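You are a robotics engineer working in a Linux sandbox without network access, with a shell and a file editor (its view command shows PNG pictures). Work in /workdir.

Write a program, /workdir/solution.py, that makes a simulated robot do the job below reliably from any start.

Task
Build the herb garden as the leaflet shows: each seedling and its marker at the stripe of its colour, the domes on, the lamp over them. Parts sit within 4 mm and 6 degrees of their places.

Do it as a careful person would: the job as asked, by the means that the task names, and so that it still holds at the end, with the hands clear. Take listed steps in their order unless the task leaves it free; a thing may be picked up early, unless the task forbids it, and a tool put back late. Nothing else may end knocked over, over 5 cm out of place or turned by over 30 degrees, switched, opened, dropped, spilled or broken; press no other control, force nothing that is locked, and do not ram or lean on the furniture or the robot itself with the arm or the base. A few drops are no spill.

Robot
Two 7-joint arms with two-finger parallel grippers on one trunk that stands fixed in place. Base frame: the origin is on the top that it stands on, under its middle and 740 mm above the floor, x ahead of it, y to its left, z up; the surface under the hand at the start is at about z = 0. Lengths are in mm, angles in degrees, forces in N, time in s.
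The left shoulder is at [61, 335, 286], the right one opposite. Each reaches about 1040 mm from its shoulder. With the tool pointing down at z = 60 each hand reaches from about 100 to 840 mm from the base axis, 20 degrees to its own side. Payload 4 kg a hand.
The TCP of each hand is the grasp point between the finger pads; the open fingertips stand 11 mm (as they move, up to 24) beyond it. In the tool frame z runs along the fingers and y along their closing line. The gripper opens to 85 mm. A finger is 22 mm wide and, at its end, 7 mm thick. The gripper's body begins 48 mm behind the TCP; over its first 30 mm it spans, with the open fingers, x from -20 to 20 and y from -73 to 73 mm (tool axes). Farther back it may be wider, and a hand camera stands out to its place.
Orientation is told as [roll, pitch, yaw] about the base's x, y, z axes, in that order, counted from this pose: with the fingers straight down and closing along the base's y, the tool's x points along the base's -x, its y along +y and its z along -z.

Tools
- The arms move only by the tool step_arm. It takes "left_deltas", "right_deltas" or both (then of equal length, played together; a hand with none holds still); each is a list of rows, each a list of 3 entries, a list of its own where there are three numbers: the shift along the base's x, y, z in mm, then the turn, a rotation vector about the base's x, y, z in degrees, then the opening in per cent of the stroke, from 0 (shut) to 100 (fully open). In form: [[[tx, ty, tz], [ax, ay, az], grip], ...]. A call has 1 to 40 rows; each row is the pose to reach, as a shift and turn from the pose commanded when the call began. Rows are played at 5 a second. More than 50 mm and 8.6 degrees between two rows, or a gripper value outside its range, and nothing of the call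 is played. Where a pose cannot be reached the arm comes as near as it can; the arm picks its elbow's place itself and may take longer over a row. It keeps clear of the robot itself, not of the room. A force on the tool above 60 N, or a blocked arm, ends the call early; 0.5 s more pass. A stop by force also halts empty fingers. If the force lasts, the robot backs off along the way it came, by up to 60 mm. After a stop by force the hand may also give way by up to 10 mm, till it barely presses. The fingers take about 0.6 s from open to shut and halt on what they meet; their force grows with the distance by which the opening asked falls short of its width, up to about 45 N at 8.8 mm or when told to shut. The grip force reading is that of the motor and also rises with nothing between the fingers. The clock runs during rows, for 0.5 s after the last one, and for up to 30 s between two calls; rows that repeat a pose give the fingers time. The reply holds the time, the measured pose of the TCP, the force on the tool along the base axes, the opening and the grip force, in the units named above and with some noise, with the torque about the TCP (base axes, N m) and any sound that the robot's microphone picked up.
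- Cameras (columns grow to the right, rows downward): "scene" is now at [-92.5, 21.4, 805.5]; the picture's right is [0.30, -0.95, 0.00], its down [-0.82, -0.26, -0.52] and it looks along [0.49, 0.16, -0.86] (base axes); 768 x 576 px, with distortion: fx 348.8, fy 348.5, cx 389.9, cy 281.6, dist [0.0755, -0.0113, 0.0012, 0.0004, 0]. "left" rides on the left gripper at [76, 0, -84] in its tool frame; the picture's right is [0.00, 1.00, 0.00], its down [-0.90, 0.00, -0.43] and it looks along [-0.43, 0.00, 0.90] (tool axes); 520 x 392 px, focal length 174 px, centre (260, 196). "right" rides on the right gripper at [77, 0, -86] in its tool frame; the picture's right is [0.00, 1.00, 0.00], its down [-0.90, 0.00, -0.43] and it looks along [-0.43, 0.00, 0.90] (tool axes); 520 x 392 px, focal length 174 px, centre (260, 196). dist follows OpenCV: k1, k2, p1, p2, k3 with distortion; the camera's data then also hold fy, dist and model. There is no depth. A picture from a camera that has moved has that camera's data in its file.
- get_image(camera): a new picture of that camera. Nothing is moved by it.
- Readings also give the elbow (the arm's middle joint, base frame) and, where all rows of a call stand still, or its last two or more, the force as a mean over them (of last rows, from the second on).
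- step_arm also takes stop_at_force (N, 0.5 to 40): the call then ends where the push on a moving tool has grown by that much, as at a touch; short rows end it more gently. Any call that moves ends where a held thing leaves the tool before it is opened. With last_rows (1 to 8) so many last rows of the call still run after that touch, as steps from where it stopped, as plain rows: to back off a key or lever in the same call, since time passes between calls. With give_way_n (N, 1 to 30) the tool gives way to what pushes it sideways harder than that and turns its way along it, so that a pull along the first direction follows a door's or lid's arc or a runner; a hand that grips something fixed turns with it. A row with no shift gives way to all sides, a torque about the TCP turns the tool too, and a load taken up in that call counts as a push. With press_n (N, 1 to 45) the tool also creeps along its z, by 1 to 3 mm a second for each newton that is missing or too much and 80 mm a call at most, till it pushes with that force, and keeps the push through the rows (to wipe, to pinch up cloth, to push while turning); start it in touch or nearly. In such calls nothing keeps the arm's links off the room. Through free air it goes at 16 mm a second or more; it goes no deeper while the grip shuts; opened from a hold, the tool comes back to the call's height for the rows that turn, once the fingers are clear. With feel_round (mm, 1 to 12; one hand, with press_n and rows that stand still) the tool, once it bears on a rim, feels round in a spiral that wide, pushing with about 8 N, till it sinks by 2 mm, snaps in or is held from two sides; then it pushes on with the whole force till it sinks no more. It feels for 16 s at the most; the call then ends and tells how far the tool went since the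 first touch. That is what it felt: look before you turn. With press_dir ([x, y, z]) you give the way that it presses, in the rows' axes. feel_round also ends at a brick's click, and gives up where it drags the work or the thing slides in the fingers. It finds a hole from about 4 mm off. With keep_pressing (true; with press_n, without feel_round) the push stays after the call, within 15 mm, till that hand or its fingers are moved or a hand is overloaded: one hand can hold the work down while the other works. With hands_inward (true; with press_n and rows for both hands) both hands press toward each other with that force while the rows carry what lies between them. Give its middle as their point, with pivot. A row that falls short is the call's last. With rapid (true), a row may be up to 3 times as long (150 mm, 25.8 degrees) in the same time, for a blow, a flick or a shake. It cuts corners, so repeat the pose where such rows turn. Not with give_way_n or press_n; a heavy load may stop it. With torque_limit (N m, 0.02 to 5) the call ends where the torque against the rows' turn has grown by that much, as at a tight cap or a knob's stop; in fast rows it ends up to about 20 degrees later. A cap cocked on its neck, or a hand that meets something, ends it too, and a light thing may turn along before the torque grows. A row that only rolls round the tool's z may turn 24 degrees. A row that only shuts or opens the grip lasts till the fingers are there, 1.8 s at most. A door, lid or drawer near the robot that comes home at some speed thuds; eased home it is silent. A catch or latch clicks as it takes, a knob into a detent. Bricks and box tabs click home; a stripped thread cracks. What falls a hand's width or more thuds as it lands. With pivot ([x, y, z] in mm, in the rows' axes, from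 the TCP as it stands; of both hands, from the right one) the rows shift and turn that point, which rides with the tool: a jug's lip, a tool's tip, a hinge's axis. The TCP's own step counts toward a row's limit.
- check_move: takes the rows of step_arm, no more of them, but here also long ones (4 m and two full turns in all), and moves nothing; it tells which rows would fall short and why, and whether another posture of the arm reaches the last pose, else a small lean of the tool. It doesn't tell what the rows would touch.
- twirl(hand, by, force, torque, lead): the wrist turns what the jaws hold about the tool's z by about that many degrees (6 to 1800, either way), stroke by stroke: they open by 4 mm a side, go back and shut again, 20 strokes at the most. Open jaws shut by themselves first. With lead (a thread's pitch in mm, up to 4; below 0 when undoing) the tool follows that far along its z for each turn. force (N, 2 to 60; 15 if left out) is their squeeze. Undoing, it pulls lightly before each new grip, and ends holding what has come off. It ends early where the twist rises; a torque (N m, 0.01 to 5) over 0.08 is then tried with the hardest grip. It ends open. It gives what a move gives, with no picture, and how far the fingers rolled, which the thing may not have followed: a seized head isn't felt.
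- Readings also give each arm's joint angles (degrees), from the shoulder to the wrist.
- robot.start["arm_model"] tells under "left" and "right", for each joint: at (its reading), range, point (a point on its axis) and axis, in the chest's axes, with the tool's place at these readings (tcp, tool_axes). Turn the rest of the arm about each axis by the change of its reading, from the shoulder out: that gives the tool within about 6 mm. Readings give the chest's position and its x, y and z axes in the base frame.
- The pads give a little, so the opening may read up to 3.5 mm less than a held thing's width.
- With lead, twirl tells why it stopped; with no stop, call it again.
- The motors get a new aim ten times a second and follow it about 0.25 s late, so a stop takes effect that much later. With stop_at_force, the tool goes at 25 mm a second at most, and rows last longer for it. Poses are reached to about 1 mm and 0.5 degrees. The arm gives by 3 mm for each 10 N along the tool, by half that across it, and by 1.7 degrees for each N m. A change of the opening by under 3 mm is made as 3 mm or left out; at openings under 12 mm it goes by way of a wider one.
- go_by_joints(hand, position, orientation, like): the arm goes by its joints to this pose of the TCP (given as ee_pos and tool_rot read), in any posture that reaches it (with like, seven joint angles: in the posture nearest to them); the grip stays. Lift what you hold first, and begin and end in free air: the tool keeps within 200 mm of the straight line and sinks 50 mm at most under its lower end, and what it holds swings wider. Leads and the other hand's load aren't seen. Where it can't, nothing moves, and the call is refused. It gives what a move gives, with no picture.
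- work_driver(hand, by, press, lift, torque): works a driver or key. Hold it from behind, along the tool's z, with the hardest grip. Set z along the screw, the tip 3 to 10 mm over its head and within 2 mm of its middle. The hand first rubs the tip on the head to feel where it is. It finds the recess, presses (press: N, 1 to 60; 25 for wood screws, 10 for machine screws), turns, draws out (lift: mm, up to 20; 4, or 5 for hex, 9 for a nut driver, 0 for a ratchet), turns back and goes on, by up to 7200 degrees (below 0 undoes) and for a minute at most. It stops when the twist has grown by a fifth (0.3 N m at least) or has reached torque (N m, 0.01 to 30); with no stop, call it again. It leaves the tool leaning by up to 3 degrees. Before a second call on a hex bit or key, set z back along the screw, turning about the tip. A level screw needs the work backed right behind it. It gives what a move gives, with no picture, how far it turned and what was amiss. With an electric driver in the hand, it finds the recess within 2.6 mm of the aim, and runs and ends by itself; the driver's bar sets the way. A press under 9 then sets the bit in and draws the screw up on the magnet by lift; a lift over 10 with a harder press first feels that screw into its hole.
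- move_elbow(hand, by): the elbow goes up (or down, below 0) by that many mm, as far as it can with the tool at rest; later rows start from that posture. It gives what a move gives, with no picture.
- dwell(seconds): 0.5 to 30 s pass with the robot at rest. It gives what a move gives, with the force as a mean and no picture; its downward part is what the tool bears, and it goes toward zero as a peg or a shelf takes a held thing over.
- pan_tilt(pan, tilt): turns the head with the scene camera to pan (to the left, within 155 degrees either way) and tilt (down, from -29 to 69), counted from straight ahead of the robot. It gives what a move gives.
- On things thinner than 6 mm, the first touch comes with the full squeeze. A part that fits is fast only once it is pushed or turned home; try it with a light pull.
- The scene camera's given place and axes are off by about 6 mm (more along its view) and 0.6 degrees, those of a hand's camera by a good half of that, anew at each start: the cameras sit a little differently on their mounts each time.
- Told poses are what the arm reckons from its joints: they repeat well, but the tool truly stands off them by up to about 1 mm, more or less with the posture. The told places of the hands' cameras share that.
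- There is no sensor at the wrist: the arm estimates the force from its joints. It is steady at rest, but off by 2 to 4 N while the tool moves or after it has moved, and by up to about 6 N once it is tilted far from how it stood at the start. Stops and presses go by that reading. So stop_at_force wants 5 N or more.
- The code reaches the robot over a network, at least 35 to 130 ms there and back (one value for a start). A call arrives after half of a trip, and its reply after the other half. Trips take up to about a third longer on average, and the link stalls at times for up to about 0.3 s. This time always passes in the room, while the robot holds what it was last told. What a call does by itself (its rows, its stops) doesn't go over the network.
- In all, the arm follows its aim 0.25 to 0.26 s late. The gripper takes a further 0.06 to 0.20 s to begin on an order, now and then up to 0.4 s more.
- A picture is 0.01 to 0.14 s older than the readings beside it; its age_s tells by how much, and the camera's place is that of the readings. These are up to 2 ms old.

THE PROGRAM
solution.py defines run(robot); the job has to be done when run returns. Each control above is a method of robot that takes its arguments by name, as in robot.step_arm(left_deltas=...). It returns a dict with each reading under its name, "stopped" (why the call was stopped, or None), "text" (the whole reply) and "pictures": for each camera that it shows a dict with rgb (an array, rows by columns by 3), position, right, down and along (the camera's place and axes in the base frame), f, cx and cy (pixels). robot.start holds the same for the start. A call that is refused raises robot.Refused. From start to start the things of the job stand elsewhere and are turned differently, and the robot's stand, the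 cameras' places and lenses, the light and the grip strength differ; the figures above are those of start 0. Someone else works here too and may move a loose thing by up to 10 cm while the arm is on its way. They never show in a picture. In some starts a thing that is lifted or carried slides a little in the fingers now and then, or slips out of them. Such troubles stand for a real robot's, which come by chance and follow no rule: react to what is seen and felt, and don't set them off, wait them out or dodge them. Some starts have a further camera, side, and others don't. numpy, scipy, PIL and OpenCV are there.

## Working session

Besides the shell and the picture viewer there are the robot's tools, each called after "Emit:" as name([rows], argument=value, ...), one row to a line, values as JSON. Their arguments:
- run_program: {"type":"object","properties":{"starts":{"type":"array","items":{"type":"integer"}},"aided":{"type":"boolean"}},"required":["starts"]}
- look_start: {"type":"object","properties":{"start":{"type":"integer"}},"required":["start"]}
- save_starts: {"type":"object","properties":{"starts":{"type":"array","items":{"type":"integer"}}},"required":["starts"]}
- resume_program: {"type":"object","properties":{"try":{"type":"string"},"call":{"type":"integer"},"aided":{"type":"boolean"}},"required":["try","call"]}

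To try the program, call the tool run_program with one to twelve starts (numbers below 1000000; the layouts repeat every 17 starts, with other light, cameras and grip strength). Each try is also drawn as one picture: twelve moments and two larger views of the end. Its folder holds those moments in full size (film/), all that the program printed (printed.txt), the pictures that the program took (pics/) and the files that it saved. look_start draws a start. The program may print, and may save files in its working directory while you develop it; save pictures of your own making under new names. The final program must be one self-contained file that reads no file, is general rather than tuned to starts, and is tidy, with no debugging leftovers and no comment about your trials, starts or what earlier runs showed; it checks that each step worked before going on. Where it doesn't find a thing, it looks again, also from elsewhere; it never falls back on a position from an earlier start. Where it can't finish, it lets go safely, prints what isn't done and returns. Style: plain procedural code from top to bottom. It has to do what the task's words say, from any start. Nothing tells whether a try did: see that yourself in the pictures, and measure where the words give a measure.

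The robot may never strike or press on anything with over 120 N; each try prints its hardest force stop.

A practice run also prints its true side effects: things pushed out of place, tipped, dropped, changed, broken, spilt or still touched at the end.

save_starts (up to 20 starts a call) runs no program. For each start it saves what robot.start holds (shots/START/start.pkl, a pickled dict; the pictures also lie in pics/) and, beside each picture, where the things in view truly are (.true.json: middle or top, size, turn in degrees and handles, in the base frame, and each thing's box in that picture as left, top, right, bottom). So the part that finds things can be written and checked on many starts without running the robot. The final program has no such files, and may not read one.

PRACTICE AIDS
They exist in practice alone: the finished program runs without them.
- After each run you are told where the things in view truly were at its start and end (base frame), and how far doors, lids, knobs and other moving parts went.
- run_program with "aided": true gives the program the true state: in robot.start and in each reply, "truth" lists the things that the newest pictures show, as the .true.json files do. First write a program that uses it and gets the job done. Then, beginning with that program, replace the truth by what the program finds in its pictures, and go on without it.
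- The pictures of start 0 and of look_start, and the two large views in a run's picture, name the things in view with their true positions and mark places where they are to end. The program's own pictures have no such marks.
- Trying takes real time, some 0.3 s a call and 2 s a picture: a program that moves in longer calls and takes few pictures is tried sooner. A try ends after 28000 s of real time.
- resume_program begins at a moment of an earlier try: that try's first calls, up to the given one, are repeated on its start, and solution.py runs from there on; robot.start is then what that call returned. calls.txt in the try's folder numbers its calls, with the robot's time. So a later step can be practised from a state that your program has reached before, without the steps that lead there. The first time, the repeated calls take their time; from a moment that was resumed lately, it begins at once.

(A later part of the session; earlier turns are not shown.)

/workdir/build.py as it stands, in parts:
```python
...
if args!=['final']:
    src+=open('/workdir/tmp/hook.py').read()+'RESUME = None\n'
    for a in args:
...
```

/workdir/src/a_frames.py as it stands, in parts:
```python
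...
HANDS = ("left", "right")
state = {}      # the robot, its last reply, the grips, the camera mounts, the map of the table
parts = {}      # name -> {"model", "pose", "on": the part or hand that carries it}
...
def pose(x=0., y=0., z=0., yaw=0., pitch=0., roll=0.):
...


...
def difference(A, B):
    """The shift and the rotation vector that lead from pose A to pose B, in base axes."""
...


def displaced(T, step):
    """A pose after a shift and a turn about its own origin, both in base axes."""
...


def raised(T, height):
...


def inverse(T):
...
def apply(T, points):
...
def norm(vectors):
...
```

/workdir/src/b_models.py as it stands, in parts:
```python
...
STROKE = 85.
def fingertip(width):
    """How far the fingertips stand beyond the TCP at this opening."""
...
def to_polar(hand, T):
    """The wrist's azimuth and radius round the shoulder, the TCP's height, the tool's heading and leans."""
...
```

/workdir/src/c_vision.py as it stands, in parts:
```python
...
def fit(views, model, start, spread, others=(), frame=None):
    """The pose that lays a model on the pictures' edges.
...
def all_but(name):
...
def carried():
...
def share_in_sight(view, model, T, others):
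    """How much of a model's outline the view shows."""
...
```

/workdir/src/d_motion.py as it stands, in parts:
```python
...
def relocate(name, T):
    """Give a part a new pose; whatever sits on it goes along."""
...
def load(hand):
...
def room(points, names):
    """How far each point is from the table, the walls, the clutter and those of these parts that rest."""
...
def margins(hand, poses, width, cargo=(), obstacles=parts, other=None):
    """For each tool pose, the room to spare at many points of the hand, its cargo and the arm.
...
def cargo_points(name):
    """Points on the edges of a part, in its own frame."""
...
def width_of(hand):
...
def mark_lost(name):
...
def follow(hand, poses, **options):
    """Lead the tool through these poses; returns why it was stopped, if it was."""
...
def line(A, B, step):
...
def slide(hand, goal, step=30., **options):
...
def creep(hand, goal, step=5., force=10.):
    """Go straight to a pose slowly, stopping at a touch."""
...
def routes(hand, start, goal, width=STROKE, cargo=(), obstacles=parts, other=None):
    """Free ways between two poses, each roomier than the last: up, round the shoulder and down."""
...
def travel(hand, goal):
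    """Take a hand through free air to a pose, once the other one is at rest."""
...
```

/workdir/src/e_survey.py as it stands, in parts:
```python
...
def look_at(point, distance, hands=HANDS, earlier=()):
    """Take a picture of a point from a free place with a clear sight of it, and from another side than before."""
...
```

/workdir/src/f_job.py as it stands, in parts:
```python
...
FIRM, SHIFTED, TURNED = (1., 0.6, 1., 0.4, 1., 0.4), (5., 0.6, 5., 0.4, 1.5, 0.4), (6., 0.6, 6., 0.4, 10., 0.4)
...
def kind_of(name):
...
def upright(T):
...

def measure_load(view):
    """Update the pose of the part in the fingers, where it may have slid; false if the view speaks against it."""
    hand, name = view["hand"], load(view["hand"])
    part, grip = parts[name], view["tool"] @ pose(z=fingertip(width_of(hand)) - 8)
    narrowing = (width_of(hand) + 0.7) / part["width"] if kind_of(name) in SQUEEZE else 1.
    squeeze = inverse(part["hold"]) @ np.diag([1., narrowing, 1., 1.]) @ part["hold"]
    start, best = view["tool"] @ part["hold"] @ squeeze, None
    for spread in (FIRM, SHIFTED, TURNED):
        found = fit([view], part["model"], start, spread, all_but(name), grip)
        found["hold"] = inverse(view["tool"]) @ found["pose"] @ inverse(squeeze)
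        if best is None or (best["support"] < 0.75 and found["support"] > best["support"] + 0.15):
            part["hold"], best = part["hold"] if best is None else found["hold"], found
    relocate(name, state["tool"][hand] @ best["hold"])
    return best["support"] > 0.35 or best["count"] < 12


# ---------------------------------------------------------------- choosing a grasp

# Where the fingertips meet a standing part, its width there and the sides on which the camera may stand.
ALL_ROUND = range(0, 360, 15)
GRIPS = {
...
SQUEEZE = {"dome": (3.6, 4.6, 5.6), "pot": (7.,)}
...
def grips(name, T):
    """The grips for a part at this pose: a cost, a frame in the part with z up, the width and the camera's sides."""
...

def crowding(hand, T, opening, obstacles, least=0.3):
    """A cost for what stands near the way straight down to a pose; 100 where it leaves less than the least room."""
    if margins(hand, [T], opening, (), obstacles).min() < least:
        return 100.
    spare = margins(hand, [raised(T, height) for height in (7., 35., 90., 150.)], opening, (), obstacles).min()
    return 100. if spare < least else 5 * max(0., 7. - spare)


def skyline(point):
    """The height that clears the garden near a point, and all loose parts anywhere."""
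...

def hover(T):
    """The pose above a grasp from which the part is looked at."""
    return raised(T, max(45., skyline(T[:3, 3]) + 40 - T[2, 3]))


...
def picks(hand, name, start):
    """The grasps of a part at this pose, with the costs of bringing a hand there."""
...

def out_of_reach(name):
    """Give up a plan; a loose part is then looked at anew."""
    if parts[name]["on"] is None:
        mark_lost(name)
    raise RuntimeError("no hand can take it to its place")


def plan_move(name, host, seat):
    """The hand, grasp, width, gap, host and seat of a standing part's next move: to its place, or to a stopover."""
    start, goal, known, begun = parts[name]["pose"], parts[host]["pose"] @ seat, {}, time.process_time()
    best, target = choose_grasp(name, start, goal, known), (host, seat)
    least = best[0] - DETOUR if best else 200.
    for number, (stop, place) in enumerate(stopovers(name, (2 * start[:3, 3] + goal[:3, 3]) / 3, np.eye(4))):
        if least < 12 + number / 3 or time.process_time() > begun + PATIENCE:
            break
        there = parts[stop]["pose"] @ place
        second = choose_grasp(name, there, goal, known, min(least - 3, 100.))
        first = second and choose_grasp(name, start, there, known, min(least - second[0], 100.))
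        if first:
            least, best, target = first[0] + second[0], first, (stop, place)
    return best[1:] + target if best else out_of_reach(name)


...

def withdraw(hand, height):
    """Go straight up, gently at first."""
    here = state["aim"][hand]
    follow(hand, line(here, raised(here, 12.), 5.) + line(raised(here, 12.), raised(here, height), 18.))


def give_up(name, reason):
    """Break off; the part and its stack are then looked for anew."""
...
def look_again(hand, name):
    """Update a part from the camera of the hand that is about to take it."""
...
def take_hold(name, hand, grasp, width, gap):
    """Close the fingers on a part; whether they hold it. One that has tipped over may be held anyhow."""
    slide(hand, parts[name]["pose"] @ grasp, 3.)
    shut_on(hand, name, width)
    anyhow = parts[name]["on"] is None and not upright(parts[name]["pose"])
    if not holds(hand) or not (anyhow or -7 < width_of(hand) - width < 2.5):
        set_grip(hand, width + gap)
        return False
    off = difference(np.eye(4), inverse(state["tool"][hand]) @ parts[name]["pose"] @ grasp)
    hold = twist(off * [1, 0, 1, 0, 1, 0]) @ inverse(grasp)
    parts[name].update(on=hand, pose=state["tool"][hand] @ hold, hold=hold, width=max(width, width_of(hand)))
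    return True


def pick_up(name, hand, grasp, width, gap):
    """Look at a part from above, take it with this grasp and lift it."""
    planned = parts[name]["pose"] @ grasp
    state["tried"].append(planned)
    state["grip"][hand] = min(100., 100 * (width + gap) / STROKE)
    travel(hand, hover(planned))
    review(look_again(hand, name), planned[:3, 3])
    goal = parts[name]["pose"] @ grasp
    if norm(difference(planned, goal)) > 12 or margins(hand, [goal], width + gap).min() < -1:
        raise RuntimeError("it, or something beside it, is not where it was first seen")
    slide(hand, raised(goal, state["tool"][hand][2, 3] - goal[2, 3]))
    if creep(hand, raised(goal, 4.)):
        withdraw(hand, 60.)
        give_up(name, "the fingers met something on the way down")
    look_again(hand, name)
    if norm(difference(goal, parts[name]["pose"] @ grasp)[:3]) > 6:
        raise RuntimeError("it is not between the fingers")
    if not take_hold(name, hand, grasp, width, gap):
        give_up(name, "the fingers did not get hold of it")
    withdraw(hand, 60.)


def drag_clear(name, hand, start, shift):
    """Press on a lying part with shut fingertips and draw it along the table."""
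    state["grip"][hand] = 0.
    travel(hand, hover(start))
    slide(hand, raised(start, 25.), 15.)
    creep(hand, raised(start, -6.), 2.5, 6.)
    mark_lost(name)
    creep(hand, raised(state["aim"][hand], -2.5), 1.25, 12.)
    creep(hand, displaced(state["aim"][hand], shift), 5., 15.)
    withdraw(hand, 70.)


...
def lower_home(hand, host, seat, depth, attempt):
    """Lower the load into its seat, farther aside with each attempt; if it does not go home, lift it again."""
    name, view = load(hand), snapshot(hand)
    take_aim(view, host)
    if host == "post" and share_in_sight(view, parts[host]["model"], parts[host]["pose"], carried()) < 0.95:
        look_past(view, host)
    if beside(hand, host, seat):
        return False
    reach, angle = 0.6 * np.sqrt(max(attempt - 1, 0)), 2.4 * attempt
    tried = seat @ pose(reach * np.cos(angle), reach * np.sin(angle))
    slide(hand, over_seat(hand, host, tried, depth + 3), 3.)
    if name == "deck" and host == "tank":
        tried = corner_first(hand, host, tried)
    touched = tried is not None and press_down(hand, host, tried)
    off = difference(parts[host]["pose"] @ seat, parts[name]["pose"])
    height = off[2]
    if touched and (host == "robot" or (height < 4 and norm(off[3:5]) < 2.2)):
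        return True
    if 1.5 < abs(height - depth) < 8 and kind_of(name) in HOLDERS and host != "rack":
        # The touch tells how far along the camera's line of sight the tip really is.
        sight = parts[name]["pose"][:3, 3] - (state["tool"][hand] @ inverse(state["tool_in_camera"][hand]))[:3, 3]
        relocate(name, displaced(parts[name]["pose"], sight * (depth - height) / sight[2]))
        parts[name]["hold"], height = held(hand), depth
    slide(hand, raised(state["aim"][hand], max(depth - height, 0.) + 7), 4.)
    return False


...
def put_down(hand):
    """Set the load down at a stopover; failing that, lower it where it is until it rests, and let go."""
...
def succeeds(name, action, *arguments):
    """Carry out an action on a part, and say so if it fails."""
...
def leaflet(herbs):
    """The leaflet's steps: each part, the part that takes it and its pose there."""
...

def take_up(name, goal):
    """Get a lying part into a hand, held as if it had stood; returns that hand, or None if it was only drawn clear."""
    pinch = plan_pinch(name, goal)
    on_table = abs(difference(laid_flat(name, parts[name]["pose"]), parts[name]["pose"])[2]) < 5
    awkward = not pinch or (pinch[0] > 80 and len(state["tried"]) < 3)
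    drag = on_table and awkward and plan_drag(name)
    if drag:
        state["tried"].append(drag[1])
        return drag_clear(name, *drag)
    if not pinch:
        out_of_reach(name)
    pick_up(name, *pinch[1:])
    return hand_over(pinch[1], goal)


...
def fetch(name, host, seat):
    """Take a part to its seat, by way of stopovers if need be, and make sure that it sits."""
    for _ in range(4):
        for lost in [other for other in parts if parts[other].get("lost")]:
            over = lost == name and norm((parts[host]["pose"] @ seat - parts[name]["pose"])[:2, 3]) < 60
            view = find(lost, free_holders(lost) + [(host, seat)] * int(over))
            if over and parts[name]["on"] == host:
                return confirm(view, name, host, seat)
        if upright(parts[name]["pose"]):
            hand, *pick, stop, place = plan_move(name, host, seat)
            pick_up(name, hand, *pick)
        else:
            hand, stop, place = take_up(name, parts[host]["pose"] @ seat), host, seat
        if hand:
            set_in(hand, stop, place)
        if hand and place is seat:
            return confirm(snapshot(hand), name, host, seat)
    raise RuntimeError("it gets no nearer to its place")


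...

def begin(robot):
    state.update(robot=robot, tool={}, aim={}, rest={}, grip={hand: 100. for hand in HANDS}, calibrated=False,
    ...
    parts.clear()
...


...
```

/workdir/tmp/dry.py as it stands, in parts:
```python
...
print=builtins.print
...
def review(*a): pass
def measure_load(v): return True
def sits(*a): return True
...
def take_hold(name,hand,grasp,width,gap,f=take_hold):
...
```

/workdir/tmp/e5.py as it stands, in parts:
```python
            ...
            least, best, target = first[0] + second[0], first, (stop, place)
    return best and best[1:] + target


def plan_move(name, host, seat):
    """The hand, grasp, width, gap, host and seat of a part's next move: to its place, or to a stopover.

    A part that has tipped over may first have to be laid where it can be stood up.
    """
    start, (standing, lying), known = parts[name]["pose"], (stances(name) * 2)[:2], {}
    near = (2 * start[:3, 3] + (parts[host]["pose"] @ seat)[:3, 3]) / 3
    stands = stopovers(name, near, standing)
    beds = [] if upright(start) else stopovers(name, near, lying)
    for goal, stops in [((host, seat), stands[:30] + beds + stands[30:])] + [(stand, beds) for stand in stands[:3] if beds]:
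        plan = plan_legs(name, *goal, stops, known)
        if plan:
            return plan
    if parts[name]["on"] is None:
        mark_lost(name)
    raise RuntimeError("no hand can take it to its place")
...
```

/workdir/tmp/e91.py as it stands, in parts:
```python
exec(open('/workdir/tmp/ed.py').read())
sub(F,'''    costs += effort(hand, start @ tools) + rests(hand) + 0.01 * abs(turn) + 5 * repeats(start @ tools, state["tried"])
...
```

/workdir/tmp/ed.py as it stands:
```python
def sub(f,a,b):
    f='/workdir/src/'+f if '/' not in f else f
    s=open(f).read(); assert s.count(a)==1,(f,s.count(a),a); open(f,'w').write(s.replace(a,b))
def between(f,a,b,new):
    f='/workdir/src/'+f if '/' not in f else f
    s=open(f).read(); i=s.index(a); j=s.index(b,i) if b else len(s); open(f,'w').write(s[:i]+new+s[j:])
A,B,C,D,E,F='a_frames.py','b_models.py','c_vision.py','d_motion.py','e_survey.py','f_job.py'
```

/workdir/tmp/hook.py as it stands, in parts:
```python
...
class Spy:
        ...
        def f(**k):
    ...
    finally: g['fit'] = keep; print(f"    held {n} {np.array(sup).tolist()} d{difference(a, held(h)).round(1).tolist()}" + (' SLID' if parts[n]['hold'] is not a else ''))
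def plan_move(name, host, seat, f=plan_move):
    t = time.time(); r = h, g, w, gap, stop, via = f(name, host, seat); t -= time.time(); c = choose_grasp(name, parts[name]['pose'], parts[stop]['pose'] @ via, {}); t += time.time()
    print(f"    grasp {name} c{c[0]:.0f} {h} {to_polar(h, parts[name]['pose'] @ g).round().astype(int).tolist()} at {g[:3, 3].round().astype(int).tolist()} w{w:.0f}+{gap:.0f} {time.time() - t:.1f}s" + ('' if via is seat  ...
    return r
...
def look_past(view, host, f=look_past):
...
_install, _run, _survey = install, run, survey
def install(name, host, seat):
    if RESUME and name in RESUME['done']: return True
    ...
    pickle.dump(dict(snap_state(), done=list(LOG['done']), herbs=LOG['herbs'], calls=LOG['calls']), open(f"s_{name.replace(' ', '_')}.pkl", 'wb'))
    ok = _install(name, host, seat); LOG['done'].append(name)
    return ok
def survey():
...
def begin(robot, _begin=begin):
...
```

```bash
cd /workdir && cp -r src src_bak9 && python3 - <<'EOF'
exec(open('/workdir/tmp/ed.py').read())
# --- the load cannot slide toward the hand
between(F,'def measure_load(view):','# ---------------------------------------------------------------- choosing a grasp','''def measure_load(view):
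    """Update the pose of the part in the fingers, where it may have slid; false if the view speaks against it."""
    hand, name = view["hand"], load(view["hand"])
    part, pads = parts[name], pose(z=fingertip(width_of(hand)) - 8)
    narrowing = (width_of(hand) + 0.7) / part["width"] if kind_of(name) in SQUEEZE else 1.
    squeeze = inverse(part["hold"]) @ np.diag([1., narrowing, 1., 1.]) @ part["hold"]
    start, best = view["tool"] @ part["hold"] @ squeeze, None
    for spread in (FIRM, SHIFTED, TURNED):
        found = fit([view], part["model"], start, spread, all_but(name), view["tool"] @ pads)
        found["hold"] = inverse(view["tool"]) @ found["pose"] @ inverse(squeeze)
        # Only a thin cup is held so lightly that a touch can push it deeper into the hand.
        deeper = (pads - found["hold"] @ inverse(part["first_hold"]) @ pads)[2, 3] > 2
        possible = not deeper or kind_of(name) in SQUEEZE or not upright(start)
        if best is None or (possible and best["support"] < 0.75 and found["support"] > best["support"] + 0.15):
            part["hold"], best = part["hold"] if best is None else found["hold"], found
    relocate(name, state["tool"][hand] @ best["hold"])
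    return best["support"] > 0.35 or best["count"] < 12


''')
sub(F,'''    parts[name].update(on=hand, pose=state["tool"][hand] @ hold, hold=hold, width=max(width, width_of(hand)))
''','''    parts[name].update(on=hand, pose=state["tool"][hand] @ hold, hold=hold, first_hold=hold,
                       width=max(width, width_of(hand)))
''')
# --- the lamp on its post
sub(F,'''    if host == "post" and share_in_sight(view, parts[host]["model"], parts[host]["pose"], carried()) < 0.95:
        look_past(view, host)
''','''    hidden = host == "post" and share_in_sight(view, parts[host]["model"], parts[host]["pose"], carried()) < 0.95
    if hidden and not attempt:      # later on, the post might still stick in the lamp
        look_past(view, host)
''')
sub(F,'''    height = off[2]
    if touched and (host == "robot" or (height < 4 and norm(off[3:5]) < 2.2)):
        return True
''','''    height, slack = off[2], 7.5 if name == "lamp" else 4.       # a picture tells little of the lamp's height
    if touched and (host == "robot" or (height < slack and norm(off[3:5]) < 2.2)):
        return True
    if host == "post" and not touched:
        raise RuntimeError("the post is not under it")
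''')
# --- coming in at a slant
sub(F,'''def crowding(hand, T, opening, obstacles, least=0.3):
    """A cost for what stands near the way straight down to a pose; 100 where it leaves less than the least room."""
    if margins(hand, [T], opening, (), obstacles).min() < least:
        return 100.
    spare = margins(hand, [raised(T, height) for height in (7., 35., 90., 150.)], opening, (), obstacles).min()
''','''def crowding(hand, T, opening, obstacles, least=0.3, up=Z):
    """A cost for what stands near the way down to a pose; 100 where it leaves less than the least room."""
    if margins(hand, [T], opening, (), obstacles).min() < least:
        return 100.
    spare = margins(hand, [displaced(T, height * up) for height in (7., 35., 90., 150.)], opening, (), obstacles).min()
''')
sub(F,'''def hover(T):
    """The pose above a grasp from which the part is looked at."""
    return raised(T, max(45., skyline(T[:3, 3]) + 40 - T[2, 3]))
''','''def hover(T, up=Z):
    """The pose above a grasp from which the part is looked at."""
    return displaced(T, max(45., skyline(T[:3, 3]) + 40 - T[2, 3]) * up)
''')
between(F,'def out_of_reach(name):','def plan_move(','')
sub(F,'''    """The hand, grasp, width, gap, host and seat of a standing part's next move: to its place, or to a stopover."""''',
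'''    """The hand, grasp, width, gap, host and seat of a standing part's move to its place or to a stopover; or None."""''')
sub(F,'''    return best[1:] + target if best else out_of_reach(name)
''','''    return best and best[1:] + target


def plan_slant(name):
    """The hand, grasp, width, gap and way up with which a part can be drawn out along the fingers; or None."""
    start = parts[name]["pose"]
    points, plans = apply(start, cargo_points(name)), []
    for hand in HANDS if grips(name, start) else ():
        for cost, grasp, width, gap in zip(*picks(hand, name, start)):
            up = (start @ grasp)[:3, 2] / (start @ grasp)[2, 2]
            if cost < 100 and room(points + 30 * up, all_but(name)).min() > room(points, all_but(name)).min():
                cost += crowding(hand, start @ grasp, width + gap, parts, up=up)
                plans += [(cost, hand, grasp, width, gap, up)] * int(cost < 100)
    for _, hand, grasp, width, gap, up in sorted(plans, key=rating)[:20]:
        if any(routes(hand, state["rest"][hand], hover(start @ grasp, up), width + gap)):
            return hand, grasp, width, gap, up
    return None
''')
sub(F,'''def withdraw(hand, height):
    """Go straight up, gently at first."""
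    here = state["aim"][hand]
    follow(hand, line(here, raised(here, 12.), 5.) + line(raised(here, 12.), raised(here, height), 18.))
''','''def withdraw(hand, height, up=Z):
    """Go up in a straight line, gently at first."""
    here, clear, high = (displaced(state["aim"][hand], rise * up) for rise in (0., 12., height))
    follow(hand, line(here, clear, 5.) + line(clear, high, 18.))
''')
between(F,'def pick_up(name, hand','def drag_clear(','''def pick_up(name, hand, grasp, width, gap, up=Z):
    """Look at a part from above, take it with this grasp and lift it."""
    planned = parts[name]["pose"] @ grasp
    state["tried"].append(planned)
    state["grip"][hand] = min(100., 100 * (width + gap) / STROKE)
    travel(hand, hover(planned, up))
    review(look_again(hand, name), planned[:3, 3])
    goal = parts[name]["pose"] @ grasp
    if norm(difference(planned, goal)) > 12 or margins(hand, [goal], width + gap).min() < -1:
        raise RuntimeError("it, or something beside it, is not where it was first seen")
    slide(hand, displaced(goal, (state["tool"][hand][2, 3] - goal[2, 3]) * up))
    if creep(hand, displaced(goal, 4 * up)):
        withdraw(hand, 60., up)
        give_up(name, "the fingers met something on the way down")
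    look_again(hand, name)
    if norm(difference(goal, parts[name]["pose"] @ grasp)[:3]) > 6:
        raise RuntimeError("it is not between the fingers")
    if not take_hold(name, hand, grasp, width, gap):
        give_up(name, "the fingers did not get hold of it")
    withdraw(hand, 60., up)


''')
sub(F,'''def take_up(name, goal):''','''def draw_out(name):
    """Take a part that no hand can reach from above at a slant and set it down in the open, or look at it anew."""
    loose = parts[name]["on"] is None
    plan = loose and plan_slant(name)
    if plan:
        pick_up(name, *plan)
        return put_down(plan[0])
    if loose:
        mark_lost(name)
    raise RuntimeError("no hand can take it to its place")


def take_up(name, goal):''')
sub(F,'''    if not pinch:
        out_of_reach(name)
''','''    if not pinch:
        return draw_out(name)
''')
sub(F,'''        if upright(parts[name]["pose"]):
            hand, *pick, stop, place = plan_move(name, host, seat)
            pick_up(name, hand, *pick)
        else:
            hand, stop, place = take_up(name, parts[host]["pose"] @ seat), host, seat
''','''        hand, stop, place = None, host, seat
        if not upright(parts[name]["pose"]):
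            hand = take_up(name, parts[host]["pose"] @ seat)
        elif move := plan_move(name, host, seat):
            hand, *pick, stop, place = move
            pick_up(name, hand, *pick)
        else:
            draw_out(name)
''')
between(F,'def install(name, host, seat):','def begin(robot):','''def install(name, host, seat, attempts=10):
    """Do one step of the leaflet, starting it anew after a trouble; whether it is done."""
    state["tried"] = []
    for _ in range(attempts):
        if succeeds(name, fetch, name, host, seat):
            return True
        for hand in HANDS:
            succeeds(name, free_hand, hand)
    return False


def inspect(steps):
    """Look at the garden; those of these steps whose part is in sight but no longer in its seat."""
    view, amiss = look_at(apply(parts["deck"]["pose"], [0., 0., 40.]), 330.), []
    for name, host, seat in steps if view else []:
        outermost, part = kind_of(name) in ("marker", "dome", "post", "lamp"), parts[name]
        if outermost and share_in_sight(view, part["model"], part["pose"], all_but(name)) > 0.5:
            amiss += [] if sits(view, name, host, seat) else [(name, host, seat)]
    return amiss


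def carry_out(steps, later):
    for number, step in enumerate(steps):
        if not install(*step):
            raise RuntimeError("not done: " + ", ".join(name for name, _, _ in [*steps[number:], later]))


def build():
    """Follow the leaflet. What has been disturbed is put right before the lamp bars the way to it."""
    *steps, lamp = leaflet(survey())
    carry_out(steps, lamp)
    for attempts in (2, 3, 3, 3):
        carry_out(inspect(steps), lamp)
        if install(*lamp, attempts):
            break
    else:
        raise RuntimeError("not done: lamp")
    amiss = inspect(steps + [lamp])
    if amiss:
        raise RuntimeError("not in place: " + ", ".join(name for name, _, _ in amiss))


''')
# hook
H='/workdir/tmp/hook.py'
sub(H,'''    t = time.time(); r = h, g, w, gap, stop, via = f(name, host, seat); t -= time.time();''','''    t = time.time(); r = f(name, host, seat)
    if r is None: print(f'    grasp {name} no move'); return r
    h, g, w, gap, stop, via = r; t -= time.time();''')
sub(H,'''def install(name, host, seat):''','''def plan_slant(name, f=plan_slant):
    t = time.time(); r = f(name)
    print(f"    grasp {name} SLANT", r and f"{r[0]} {to_polar(r[0], parts[name]['pose'] @ r[1]).round().astype(int).tolist()} w{r[2]:.0f}+{r[3]:.0f} up {r[4].round(2).tolist()}", f"{time.time() - t:.1f}s"); return r
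def install(name, host, seat, *more):''')
sub(H,'ok = _install(name, host, seat);','ok = _install(name, host, seat, *more);')
EOF
grep -n "def displaced" -A8 src/a_frames.py; grep -n "def raised" -A5 src/a_frames.py; grep -n "out_of_reach\|plan_move" tmp/dry.py src/*.py; cat build.py; python3 --version
cat >> tmp/t80.py <<'EOF'
print(plan_slant('pot 3'))
EOF
python3 tmp/t80.py | tail -8
```

```text
46:def displaced(T, step):
47-    """A pose after a shift and a turn about its own origin, both in base axes."""
48-    moved = twist(np.r_[step, 0., 0., 0.][:6])
49-    moved[:3, :3] = moved[:3, :3] @ T[:3, :3]
50-    moved[:3, 3] += T[:3, 3]
51-    return moved
52-
53-
54-def raised(T, height):
54:def raised(T, height):
55-    return T + height * np.outer([0., 0., 1., 0.], [0., 0., 0., 1.])
56-
57-
58-def inverse(T):
59-    return np.linalg.inv(T)
src/f_job.py:435:def plan_move(name, host, seat):
src/f_job.py:924:        elif move := plan_move(name, host, seat):
import sys,glob,base64,zlib,pickle
src=''.join(open(f).read() for f in sorted(glob.glob('/workdir/src/*.py')))
args=sys.argv[1:]
if args!=['final']:
    src+=open('/workdir/tmp/hook.py').read()+'RESUME = None\n'
    for a in args:
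        if a.endswith('.pkl'):
            raw=open(a,'rb').read(); print('resume at call',pickle.loads(raw)['calls'])
            src+='RESUME = pickle.loads(zlib.decompress(base64.b64decode(%r)))\n'%base64.b64encode(zlib.compress(raw)).decode()
        else: src+=open(a).read()
compile(src,'solution.py','exec'); open('/workdir/solution.py','w').write(src); print(len(src.splitlines()),'lines')
import re,collections
own=''.join(open(f).read() for f in sorted(glob.glob('/workdir/src/*.py')))
dups=[n for n,c in collections.Counter(re.findall(r'^def (\w+)',own,re.M)).items() if c>1]
if dups: print('DUPLICATES',dups)
long=[i+1 for i,l in enumerate(own.splitlines()) if len(l)>120]
if long: print('long lines',long)
Python 3.13.15
(np.float64(-16.5), np.float64(-16.5), [-16.5, -16.5, -16.5, -10.4], 12, [-4, 570, 67, -59, -30, 0], np.float64(16.0), [685.0, -540.0, 198.0])
(np.float64(-16.5), np.float64(-15.9), [-15.9, -15.9, -16.5, -13.4], 12, [-10, 515, 67, -23, -30, 0], np.float64(16.0), [673.0, -550.0, 230.0])
(np.float64(-16.5), np.float64(-16.5), [-16.5, -16.5, -16.5, -16.0], 14, [-20, 511, 67, 17, -30, 0], np.float64(16.0), [664.0, -556.0, 212.0])
    grasp pot 3 SLANT right [-4, 512, 66, 136, 37, 0] w47+16 up [-0.5, 0.56, 1.0] 0.6s
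('right', array([[-0.69163864,  0.5       ,  0.5211871 , -7.02511571],
       [ 0.39931776,  0.8660254 , -0.30090751,  4.05595244],
       [-0.60181502,  0.        , -0.79863551, 66.24377734],
       [ 0.        ,  0.        ,  0.        ,  1.        ]]), np.float64(47.0), np.float64(16.0), array([-0.50422156,  0.56000386,  1.        ]))
```

```bash
cd /workdir && python3 build.py runs/035_start269/s_pot_3.pkl
```

```text
resume at call 149
2353 lines
```

Emit:
resume_program(try="035_start269", call=149)

```text
start 269: the program ran to its end; ended at 748 s after 301 calls; force stops 0; side effects: none; picture: runs/036_start269/film.png
truly, at the start (base frame, mm): herb garden tank middle [291.0, -133.0, 31.0], turned -89.0 degrees; water level float middle [86.0, 178.0, 37.0], turned -119.0 degrees; planting deck middle [263.0, 180.0, 11.0], turned -89.0 degrees; wick pot middle [99.0, -41.0, 26.0], turned 24.0 degrees; basil seedling middle [237.0, -380.0, 40.0], turned -12.0 degrees; basil marker middle [405.0, 168.0, 33.0], turned -105.0 degrees; seedling dome middle [424.0, -274.0, 30.0], turned 106.0 degrees; wick pot middle [627.0, -463.0, 26.0], turned -158.0 degrees; thyme seedling middle [308.0, -419.0, 40.0], turned -145.0 degrees; thyme marker middle [432.0, 268.0, 33.0], turned -105.0 degrees; seedling dome middle [456.0, -376.0, 30.0], turned -83.0 degrees; wick pot middle [78.0, -185.0, 26.0], turned -78.0 degrees; chives seedling middle [320.0, -347.0, 40.0], turned 131.0 degrees; chives marker middle [418.0, 218.0, 33.0], turned -105.0 degrees; seedling dome middle [372.0, -562.0, 30.0], turned 39.0 degrees; lamp post middle [445.0, 317.0, 101.0], turned -105.0 degrees
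truly, at the end (base frame, mm): herb garden tank middle [291.0, -133.0, 31.0], turned -89.0 degrees; water level float middle [316.0, -251.0, 45.0], turned -168.0 degrees; planting deck middle [279.0, -132.0, 63.0], turned -89.0 degrees; wick pot middle [291.0, -132.0, 46.0], turned 45.0 degrees; basil seedling middle [290.0, -52.0, 64.0], turned 56.0 degrees; basil marker middle [236.0, -52.0, 61.0], turned -89.0 degrees; seedling dome middle [291.0, -131.0, 91.0], turned 137.0 degrees; wick pot middle [293.0, -211.0, 46.0], turned 164.0 degrees; thyme seedling middle [291.0, -133.0, 64.0], turned -85.0 degrees; thyme marker middle [237.0, -133.0, 61.0], turned -89.0 degrees; seedling dome middle [291.0, -52.0, 91.0], turned -27.0 degrees; wick pot middle [290.0, -52.0, 46.0], turned -44.0 degrees; chives seedling middle [292.0, -212.0, 64.0], turned 167.0 degrees; chives marker middle [238.0, -213.0, 61.0], turned -89.0 degrees; seedling dome middle [293.0, -211.0, 91.0], turned 106.0 degrees; lamp post middle [352.0, -133.0, 115.0], turned -179.0 degrees
pot 3: it, or something beside it, is not where it was first seen
pot 3: it, or something beside it, is not where it was first seen
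The herb garden is built.
== end t 748 wall 1317
```

```bash
cd /workdir; sed -n '/== pot 3/,/== basil/p' runs/036_start269/log.txt | cut -c1-150 | grep -v "  rec " | head -60; python3 build.py runs/035_start262/s_lamp.pkl
```

```text
== pot 3 call 149 t 276 wall 448
    grasp pot 3 c7 right [-7, 521, 66, 135, 15, 0] at [-1, 2, 66] w47+16 0.2s
  #150 step l t278 n9 [371.8, -34.8, 340.2] [0.2, -0.2, 162.6] F[-0.5, 0.0, -0.7] w57.6 f0.0 q[64, 24, 24, 72, -10, 87, -24] 
  #151 step l t281 n8 [436.9, 247.5, 338.7] [0.0, -0.2, 153.9] F[-0.2, 0.3, -0.1] w57.6 f0.2 q[36, 11, 30, 90, -5, 81, 20] 
  #152 step l t283 n8 [322.5, 452.4, 339.4] [-0.1, 0.5, 144.8] F[0.4, 0.9, 0.1] w57.6 f0.0 q[18, -5, 40, 104, 3, 79, 57] 
  #153 step r t286 n8 [402.0, -561.5, 339.9] [0.1, -7.6, -110.9] F[-1.3, -1.4, 1.2] w63.6 f0.1 q[1, 14, 39, 87, -2, 80, 106] 
  #154 step r t288 n7 [596.7, -482.9, 339.5] [-0.1, -14.2, -59.7] F[0.0, -0.4, 0.5] w63.6 f0.1 q[4, 28, 25, 67, -2, 77, 138] 
  #155 step r t289 n7 [626.2, -461.1, 126.0] [0.1, -15.1, -52.7] F[1.3, -0.4, 1.8] w63.6 f0.2 q[5, 40, 22, 87, -6, 43, 141] 
  #156 picture right
pot 3: it, or something beside it, is not where it was first seen
  #157 step r t292 n6 [625.9, -460.5, 185.1] [0.1, -15.0, -52.7] F[0.3, -0.9, -0.7] w63.6 f0.1 q[5, 36, 22, 83, -4, 52, 141] 
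    grasp pot 3 c11 right [-8, 533, 66, 136, 15, 0] at [-1, 2, 66] w47+16 0.2s
  #158 step r t294 n10 [636.3, -468.3, 124.0] [-0.1, -14.8, -52.3] F[0.3, 1.9, -0.1] w63.6 f0.0 q[4, 42, 21, 85, -5, 44, 142] 
  #159 picture right
pot 3: it, or something beside it, is not where it was first seen
  #160 step r t296 n6 [635.8, -468.8, 185.0] [0.1, -14.9, -52.3] F[0.5, -0.4, 1.7] w63.6 f0.0 q[4, 37, 22, 80, -5, 53, 142] 
    grasp pot 3 no move
    grasp pot 3 SLANT right [-3, 523, 67, 130, 37, 0] w47+16 up [-0.46, 0.6, 1.0] 0.5s
  #161 step r t311 n6 [530.2, -458.6, 185.3] [-0.1, -22.1, -52.2] F[1.0, 0.0, 1.4] w63.6 f0.0 q[16, 24, 29, 108, 7, 34, 132] 
  #162 step r t313 n6 [669.4, -468.8, 124.9] [-0.1, -37.1, -52.4] F[2.7, 0.1, 1.7] w63.6 f0.1 q[23, 46, 36, 96, 12, 22, 116] 
  #163 picture right
  #164 step r t314 n1 [669.2, -468.7, 124.9] [0.0, -37.1, -52.4] F[2.6, -0.1, 1.8] w63.6 f0.0 q[23, 46, 36, 96, 12, 21, 116] 
  #165 step r t317 n14 [694.5, -500.7, 70.7] [-0.1, -37.1, -52.4] F[0.1, -0.1, 2.4] w63.6 f0.0 q[16, 53, 33, 92, 12, 17, 116] 
  #166 picture right
  #167 step r t318 n2 [696.2, -502.6, 67.0] [-0.1, -37.1, -52.4] F[1.1, 0.2, 2.7] w63.6 f0.0 q[16, 53, 32, 91, 12, 17, 116] 
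  #168 step r t320 n2 [696.2, -502.5, 67.2] [0.0, -37.1, -52.4] F[1.6, 0.4, 2.5] w44.4 f10.8 q[16, 53, 32, 91, 12, 17, 116] 
  #169 step r t322 n8 [668.6, -467.4, 127.1] [-0.1, -37.1, -52.4] F[1.6, 0.5, 2.2] w44.4 f10.7 q[23, 45, 35, 96, 13, 22, 115] 
  #170 step r t324 n7 [519.2, -481.8, 169.8] [0.4, -36.9, -71.5] F[2.6, 1.3, 2.2] w44.4 f10.0 q[39, 36, 53, 113, 12, 28, 102] 
  #171 step r t326 n6 [499.9, -471.8, 168.8] [-0.3, -36.9, -89.8] F[2.2, -0.6, 2.2] w44.4 f11.1 q[41, 42, 55, 105, 5, 44, 92] 
  #172 picture right
    held pot 3 [0.9, 0.9, 0.9] d[0.1, -0.4, -0.5, 0.3, 0.2, -0.2]
  #173 step r t327 n1 [500.2, -471.2, 159.6] [0.4, -37.5, -90.1] F[2.1, 0.4, 2.5] w44.4 f10.6 q[41, 43, 55, 106, 5, 42, 91] 
  #174 step r t331 n18 [500.1, -471.8, 72.6] [0.3, -37.4, -90.1] F[1.5, 0.7, 1.0] w44.4 f11.0 q[38, 53, 50, 109, 0, 32, 88] 
  #175 picture right
    held pot 3 [0.87, 0.88, 0.88] d[0.1, -0.4, -0.5, 0.3, 0.2, -0.2]
  #176 step r t332 n2 [499.9, -471.8, 68.9] [0.3, -37.4, -90.1] F[1.4, 1.6, 3.5] w44.4 f10.6 q[37, 53, 50, 109, 0, 31, 88] 
  #177 step r t334 n5 [500.2, -472.5, 65.5] [0.6, -37.6, -90.5] F[1.6, -0.5, 1.9] w44.4 f10.4 q[37, 54, 49, 109, 0, 31, 88] stopped in row 5 (right ha
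   depth 0 [ 0.3 -1.2 -0.7 -0.3 -0.2 -0.1] True
  #178 step r t335 n2 [500.2, -472.6, 65.6] [0.7, -37.1, -90.5] F[1.7, 0.0, 2.8] w56.8 f0.0 q[37, 53, 49, 109, 0, 31, 88] 
  #179 step r t337 n6 [500.4, -471.6, 121.0] [0.8, -37.0, -90.6] F[1.3, 0.7, 2.0] w56.8 f0.0 q[39, 46, 52, 108, 4, 37, 89] 
    grasp pot 3 c4 right [-9, 467, 66, 84, 15, 0] at [1, 2, 66] w47+16 0.2s
  #180 step r t338 n4 [500.0, -470.9, 280.0] [0.5, -36.7, -90.2] F[1.0, 0.3, 4.5] w62.7 f0.1 q[45, 31, 60, 96, 10, 60, 95] 
  #181 go_b r t342 n0 [500.2, -472.2, 280.0] [0.6, -36.8, -90.6] F[2.2, -1.0, 3.0] w62.7 f0.1 q[6, 23, 0, 95, 39, 71, 68] 
  #182 step r t344 n9 [500.2, -478.1, 125.5] [-0.1, -15.3, -105.1] F[2.0, 0.4, 2.2] w62.7 f0.1 q[-8, 34, 0, 98, 19, 51, 71] 
  #183 picture right
  #184 step r t345 n1 [501.0, -479.5, 125.5] [0.0, -15.3, -105.1] F[1.4, -0.2, 2.0] w62.7 f0.0 q[-9, 34, 0, 98, 19, 51, 71] 
  #185 step r t348 n12 [500.3, -479.2, 69.7] [0.0, -15.3, -105.1] F[0.6, -1.4, 2.8] w62.7 f0.0 q[-8, 39, 2, 101, 21, 43, 68] 
  #186 picture right
  #187 step r t349 n2 [500.5, -479.3, 66.1] [-0.1, -14.8, -105.0] F[0.3, 0.3, 2.7] w62.7 f0.0 q[-8, 40, 1, 101, 21, 43, 68] 
  #188 step r t350 n2 [500.5, -479.1, 66.3] [0.0, -14.8, -105.0] F[0.4, 0.1, 2.6] w45.2 f12.8 q[-8, 40, 1, 101, 21, 43, 68] 
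  #189 step r t352 n6 [500.4, -478.9, 126.5] [0.0, -14.7, -105.1] F[1.1, -1.7, 1.4] w45.2 f12.7 q[-10, 34, 0, 98, 19, 51, 71] 
  #190 step r t355 n8 [437.6, -331.1, 169.4] [0.2, -14.8, -104.6] F[0.3, -1.1, 0.6] w45.2 f12.8 q[7, 23, -5, 107, 18, 57, 53] 
  #191 step r t357 n7 [291.5, -210.4, 169.3] [0.0, -14.8, -104.0] F[0.8, 0.2, 0.4] w45.2 f13.5 q[27, 14, -13, 122, 14, 57, 27] 
  #192 picture right
    held pot 3 [0.88, 0.89, 0.89] d[-0.5, -0.4, 0.2, 0.1, 0.1, -0.0]
  #193 step r t358 n1 [293.2, -209.6, 158.8] [-0.1, -14.8, -104.1] F[1.7, -1.6, 1.1] w45.2 f12.8 q[27, 16, -13, 122, 15, 55, 26] 
  #194 step r t360 n6 [293.3, -209.7, 130.9] [0.4, -14.8, -104.2] F[2.1, 0.8, 1.7] w45.2 f13.2 q[28, 19, -12, 125, 17, 49, 23] 
  #195 picture right
    held pot 3 [0.89, 0.89, 0.89] d[-0.1, -0.4, -0.1, 0.1, 0.3, -0.0]
  #196 step r t361 n2 [292.8, -209.6, 126.9] [0.1, -15.1, -104.5] F[-0.1, 0.0, 1.7] w45.2 f13.0 q[28, 20, -12, 125, 17, 49, 22] 
resume at call 418
2353 lines
```

Emit:
resume_program(try="035_start262", call=418)

```text
start 262: the program ran to its end; ended at 779 s after 34 calls; force stops 0; side effects: none; picture: runs/037_start262/film.png
truly, at the start (base frame, mm): herb garden tank middle [251.0, 202.0, 31.0], turned 64.0 degrees; water level float middle [653.0, 473.0, 37.0], turned 0.0 degrees; planting deck middle [206.0, 550.0, 11.0], turned 60.0 degrees; wick pot middle [144.0, -8.0, 26.0], turned 79.0 degrees; basil seedling middle [349.0, -119.0, 40.0], turned 116.0 degrees; basil marker middle [469.0, 462.0, 33.0], turned -94.0 degrees; seedling dome middle [483.0, -25.0, 30.0], turned -70.0 degrees; wick pot middle [116.0, -182.0, 26.0], turned -54.0 degrees; thyme seedling middle [312.0, -239.0, 40.0], turned 41.0 degrees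; thyme marker middle [477.0, 565.0, 33.0], turned -94.0 degrees; seedling dome middle [442.0, -117.0, 30.0], turned -109.0 degrees; wick pot middle [213.0, -115.0, 26.0], turned 75.0 degrees; chives seedling middle [358.0, -30.0, 40.0], turned -106.0 degrees; chives marker middle [473.0, 513.0, 33.0], turned -94.0 degrees; seedling dome middle [548.0, -183.0, 30.0], turned 33.0 degrees; lamp post middle [481.0, 615.0, 101.0], turned -94.0 degrees
truly, at the end (base frame, mm): herb garden tank middle [251.0, 200.0, 31.0], turned 64.0 degrees; water level float middle [281.0, 316.0, 45.0], turned -124.0 degrees; planting deck middle [262.0, 193.0, 63.0], turned 64.0 degrees; wick pot middle [216.0, 126.0, 46.0], turned 83.0 degrees; basil seedling middle [216.0, 125.0, 64.0], turned 154.0 degrees; basil marker middle [264.0, 102.0, 61.0], turned -116.0 degrees; seedling dome middle [251.0, 199.0, 91.0], turned -34.0 degrees; wick pot middle [287.0, 271.0, 46.0], turned -118.0 degrees; thyme seedling middle [251.0, 198.0, 64.0], turned 14.0 degrees; thyme marker middle [300.0, 174.0, 61.0], turned -116.0 degrees; seedling dome middle [216.0, 127.0, 91.0], turned -84.0 degrees; wick pot middle [251.0, 199.0, 46.0], turned -10.0 degrees; chives seedling middle [287.0, 270.0, 64.0], turned -78.0 degrees; chives marker middle [335.0, 246.0, 61.0], turned -116.0 degrees; seedling dome middle [288.0, 271.0, 91.0], turned 66.0 degrees; lamp post middle [197.0, 226.0, 115.0], turned -26.0 degrees
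The herb garden is built.
== end t 779 wall 1267
```

```bash
cd /workdir; grep "held\|depth\|==\|rec post\|rec lamp" runs/037_start262/log.txt | cut -c1-110; sed -n '/== inspect/,$p' runs/036_start269/log.txt | grep "rec post\|rec lamp\|==\|depth" | cut -c1-110; python3 build.py final; python3 - <<'EOF'
import ast,re
s=open('/workdir/solution.py').read()
t=ast.parse(s)
names=[n.name for n in t.body if isinstance(n,ast.FunctionDef)]+[x.id for n in t.body if isinstance(n,ast.Assign) for tg in n.targets for x in ast.walk(tg) if isinstance(x,ast.Name)]
print([n for n in names if len(re.findall(r'\b'+n+r'\b',s))<2])
EOF
python3 -m pyflakes solution.py 2>&1 | head; cp solution.py final_v10.py; cp -r src src_bak10
```

```text
== inspect call 418
    rec post sp2.0 m0.97 s0.97 n36 d[0.1, 0.3, 0.1, 0.1, -0.1, -0.4]
== lamp call 420 t 728 wall 1170
    rec lamp sp0.8 m0.82 s0.82 n152 d[-0.2, -0.3, -0.1, -0.0, 0.0, -0.0]
    rec lamp sp3.0 m0.82 s0.82 n152 d[-0.2, -0.3, -0.2, -0.0, 0.0, -0.0]
    rec lamp sp0.8 m0.81 s0.81 n152 d[-0.0, -0.0, -0.1, -0.0, 0.0, 0.0]
    rec lamp sp3.0 m0.81 s0.81 n152 d[-0.0, 0.0, -0.2, -0.0, 0.0, 0.0]
    rec lamp sp0.8 m0.87 s0.87 n27 d[0.8, 0.6, -0.4, -0.0, 0.0, -0.1]
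    held lamp [0.67, 0.81, 0.75] d[-0.2, -0.3, -0.0, -0.1, 0.5, -0.0]
    rec post sp0.8 m0.96 s0.96 n29 d[-0.5, 0.6, -0.0, -0.2, -0.1, -0.1]
    held lamp [0.66, 0.57, 0.8] d[-0.1, -0.4, -0.3, -0.1, 0.1, -0.1]
    rec post sp0.8 m0.88 s0.88 n48 d[0.1, 0.6, -0.1, 0.2, 0.2, 0.2]
    held lamp [0.66, 0.88, 0.77] d[-0.2, -0.4, -0.3, -0.1, 0.2, -0.1]
    rec post sp0.8 m0.95 s0.95 n28 d[-0.0, -0.2, -0.0, -0.0, -0.2, -0.1]
    held lamp [0.83, 0.82, 0.92] d[-0.1, 0.6, -0.0, -0.1, 0.5, -0.5]
    rec post sp0.8 m0.87 s0.87 n50 d[0.0, 0.3, -0.1, -0.0, 0.2, 0.4]
   depth 0 [-0.4 -1.  -0.6 -0.2  0.5 -0.1] True
    rec post sp0.8 m0.78 s0.78 n20 d[0.2, -0.4, -0.0, 0.9, 0.4, -0.2]
    rec lamp sp2.0 m0.86 s0.86 n81 d[1.0, 0.4, -2.7, 0.3, 3.8, -0.7]
== inspect call 447
    rec post sp0.8 m0.00 s0.00 n0 d[0.0, 0.0, 0.0, 0.0, 0.0, 0.0]
    rec lamp sp2.0 m0.91 s0.91 n119 d[1.8, 0.7, -1.2, 0.3, 1.3, -0.5]
== end t 779 wall 1267
== inspect call 413
    rec post sp2.0 m0.99 s0.99 n40 d[0.1, -0.2, -0.3, -0.0, -0.2, -0.3]
== lamp call 415 t 693 wall 1232
    rec lamp sp0.8 m0.91 s0.91 n154 d[0.5, -0.2, 0.1, 0.0, -0.0, -0.0]
    rec lamp sp0.8 m0.92 s0.92 n154 d[0.1, 0.0, 0.1, 0.0, -0.0, 0.0]
    rec lamp sp0.8 m0.92 s0.92 n37 d[-0.2, 0.3, -0.3, -0.0, -0.0, -0.2]
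    rec post sp0.8 m0.95 s0.95 n41 d[-0.3, -0.4, -0.0, 0.1, 0.1, 0.2]
    rec post sp0.8 m0.96 s0.96 n50 d[-0.0, -0.2, -0.1, 0.2, -0.1, -0.3]
    rec post sp0.8 m0.94 s0.94 n36 d[0.3, -0.0, -0.0, 0.3, 0.2, 0.2]
    rec post sp0.8 m0.93 s0.93 n52 d[-0.0, 0.0, -0.2, -0.3, -0.2, -0.4]
   depth 0 [ 0.4  0.1 -0.1 -0.  -0.2  0.1] True
    rec post sp0.8 m0.84 s0.84 n24 d[-0.1, -0.1, -0.0, 0.5, -0.8, 0.0]
    rec lamp sp2.0 m0.94 s0.94 n96 d[-0.1, 1.0, -3.4, -1.0, -3.2, 0.2]
== inspect call 444
    rec post sp0.8 m0.00 s0.00 n0 d[0.0, 0.0, 0.0, 0.0, 0.0, 0.0]
    rec lamp sp2.0 m0.62 s0.91 n122 d[-1.0, 1.4, -1.3, -0.4, -1.6, 0.2]
== end t 748 wall 1317
2254 lines
[]
python3.13: No module named pyflakes
```

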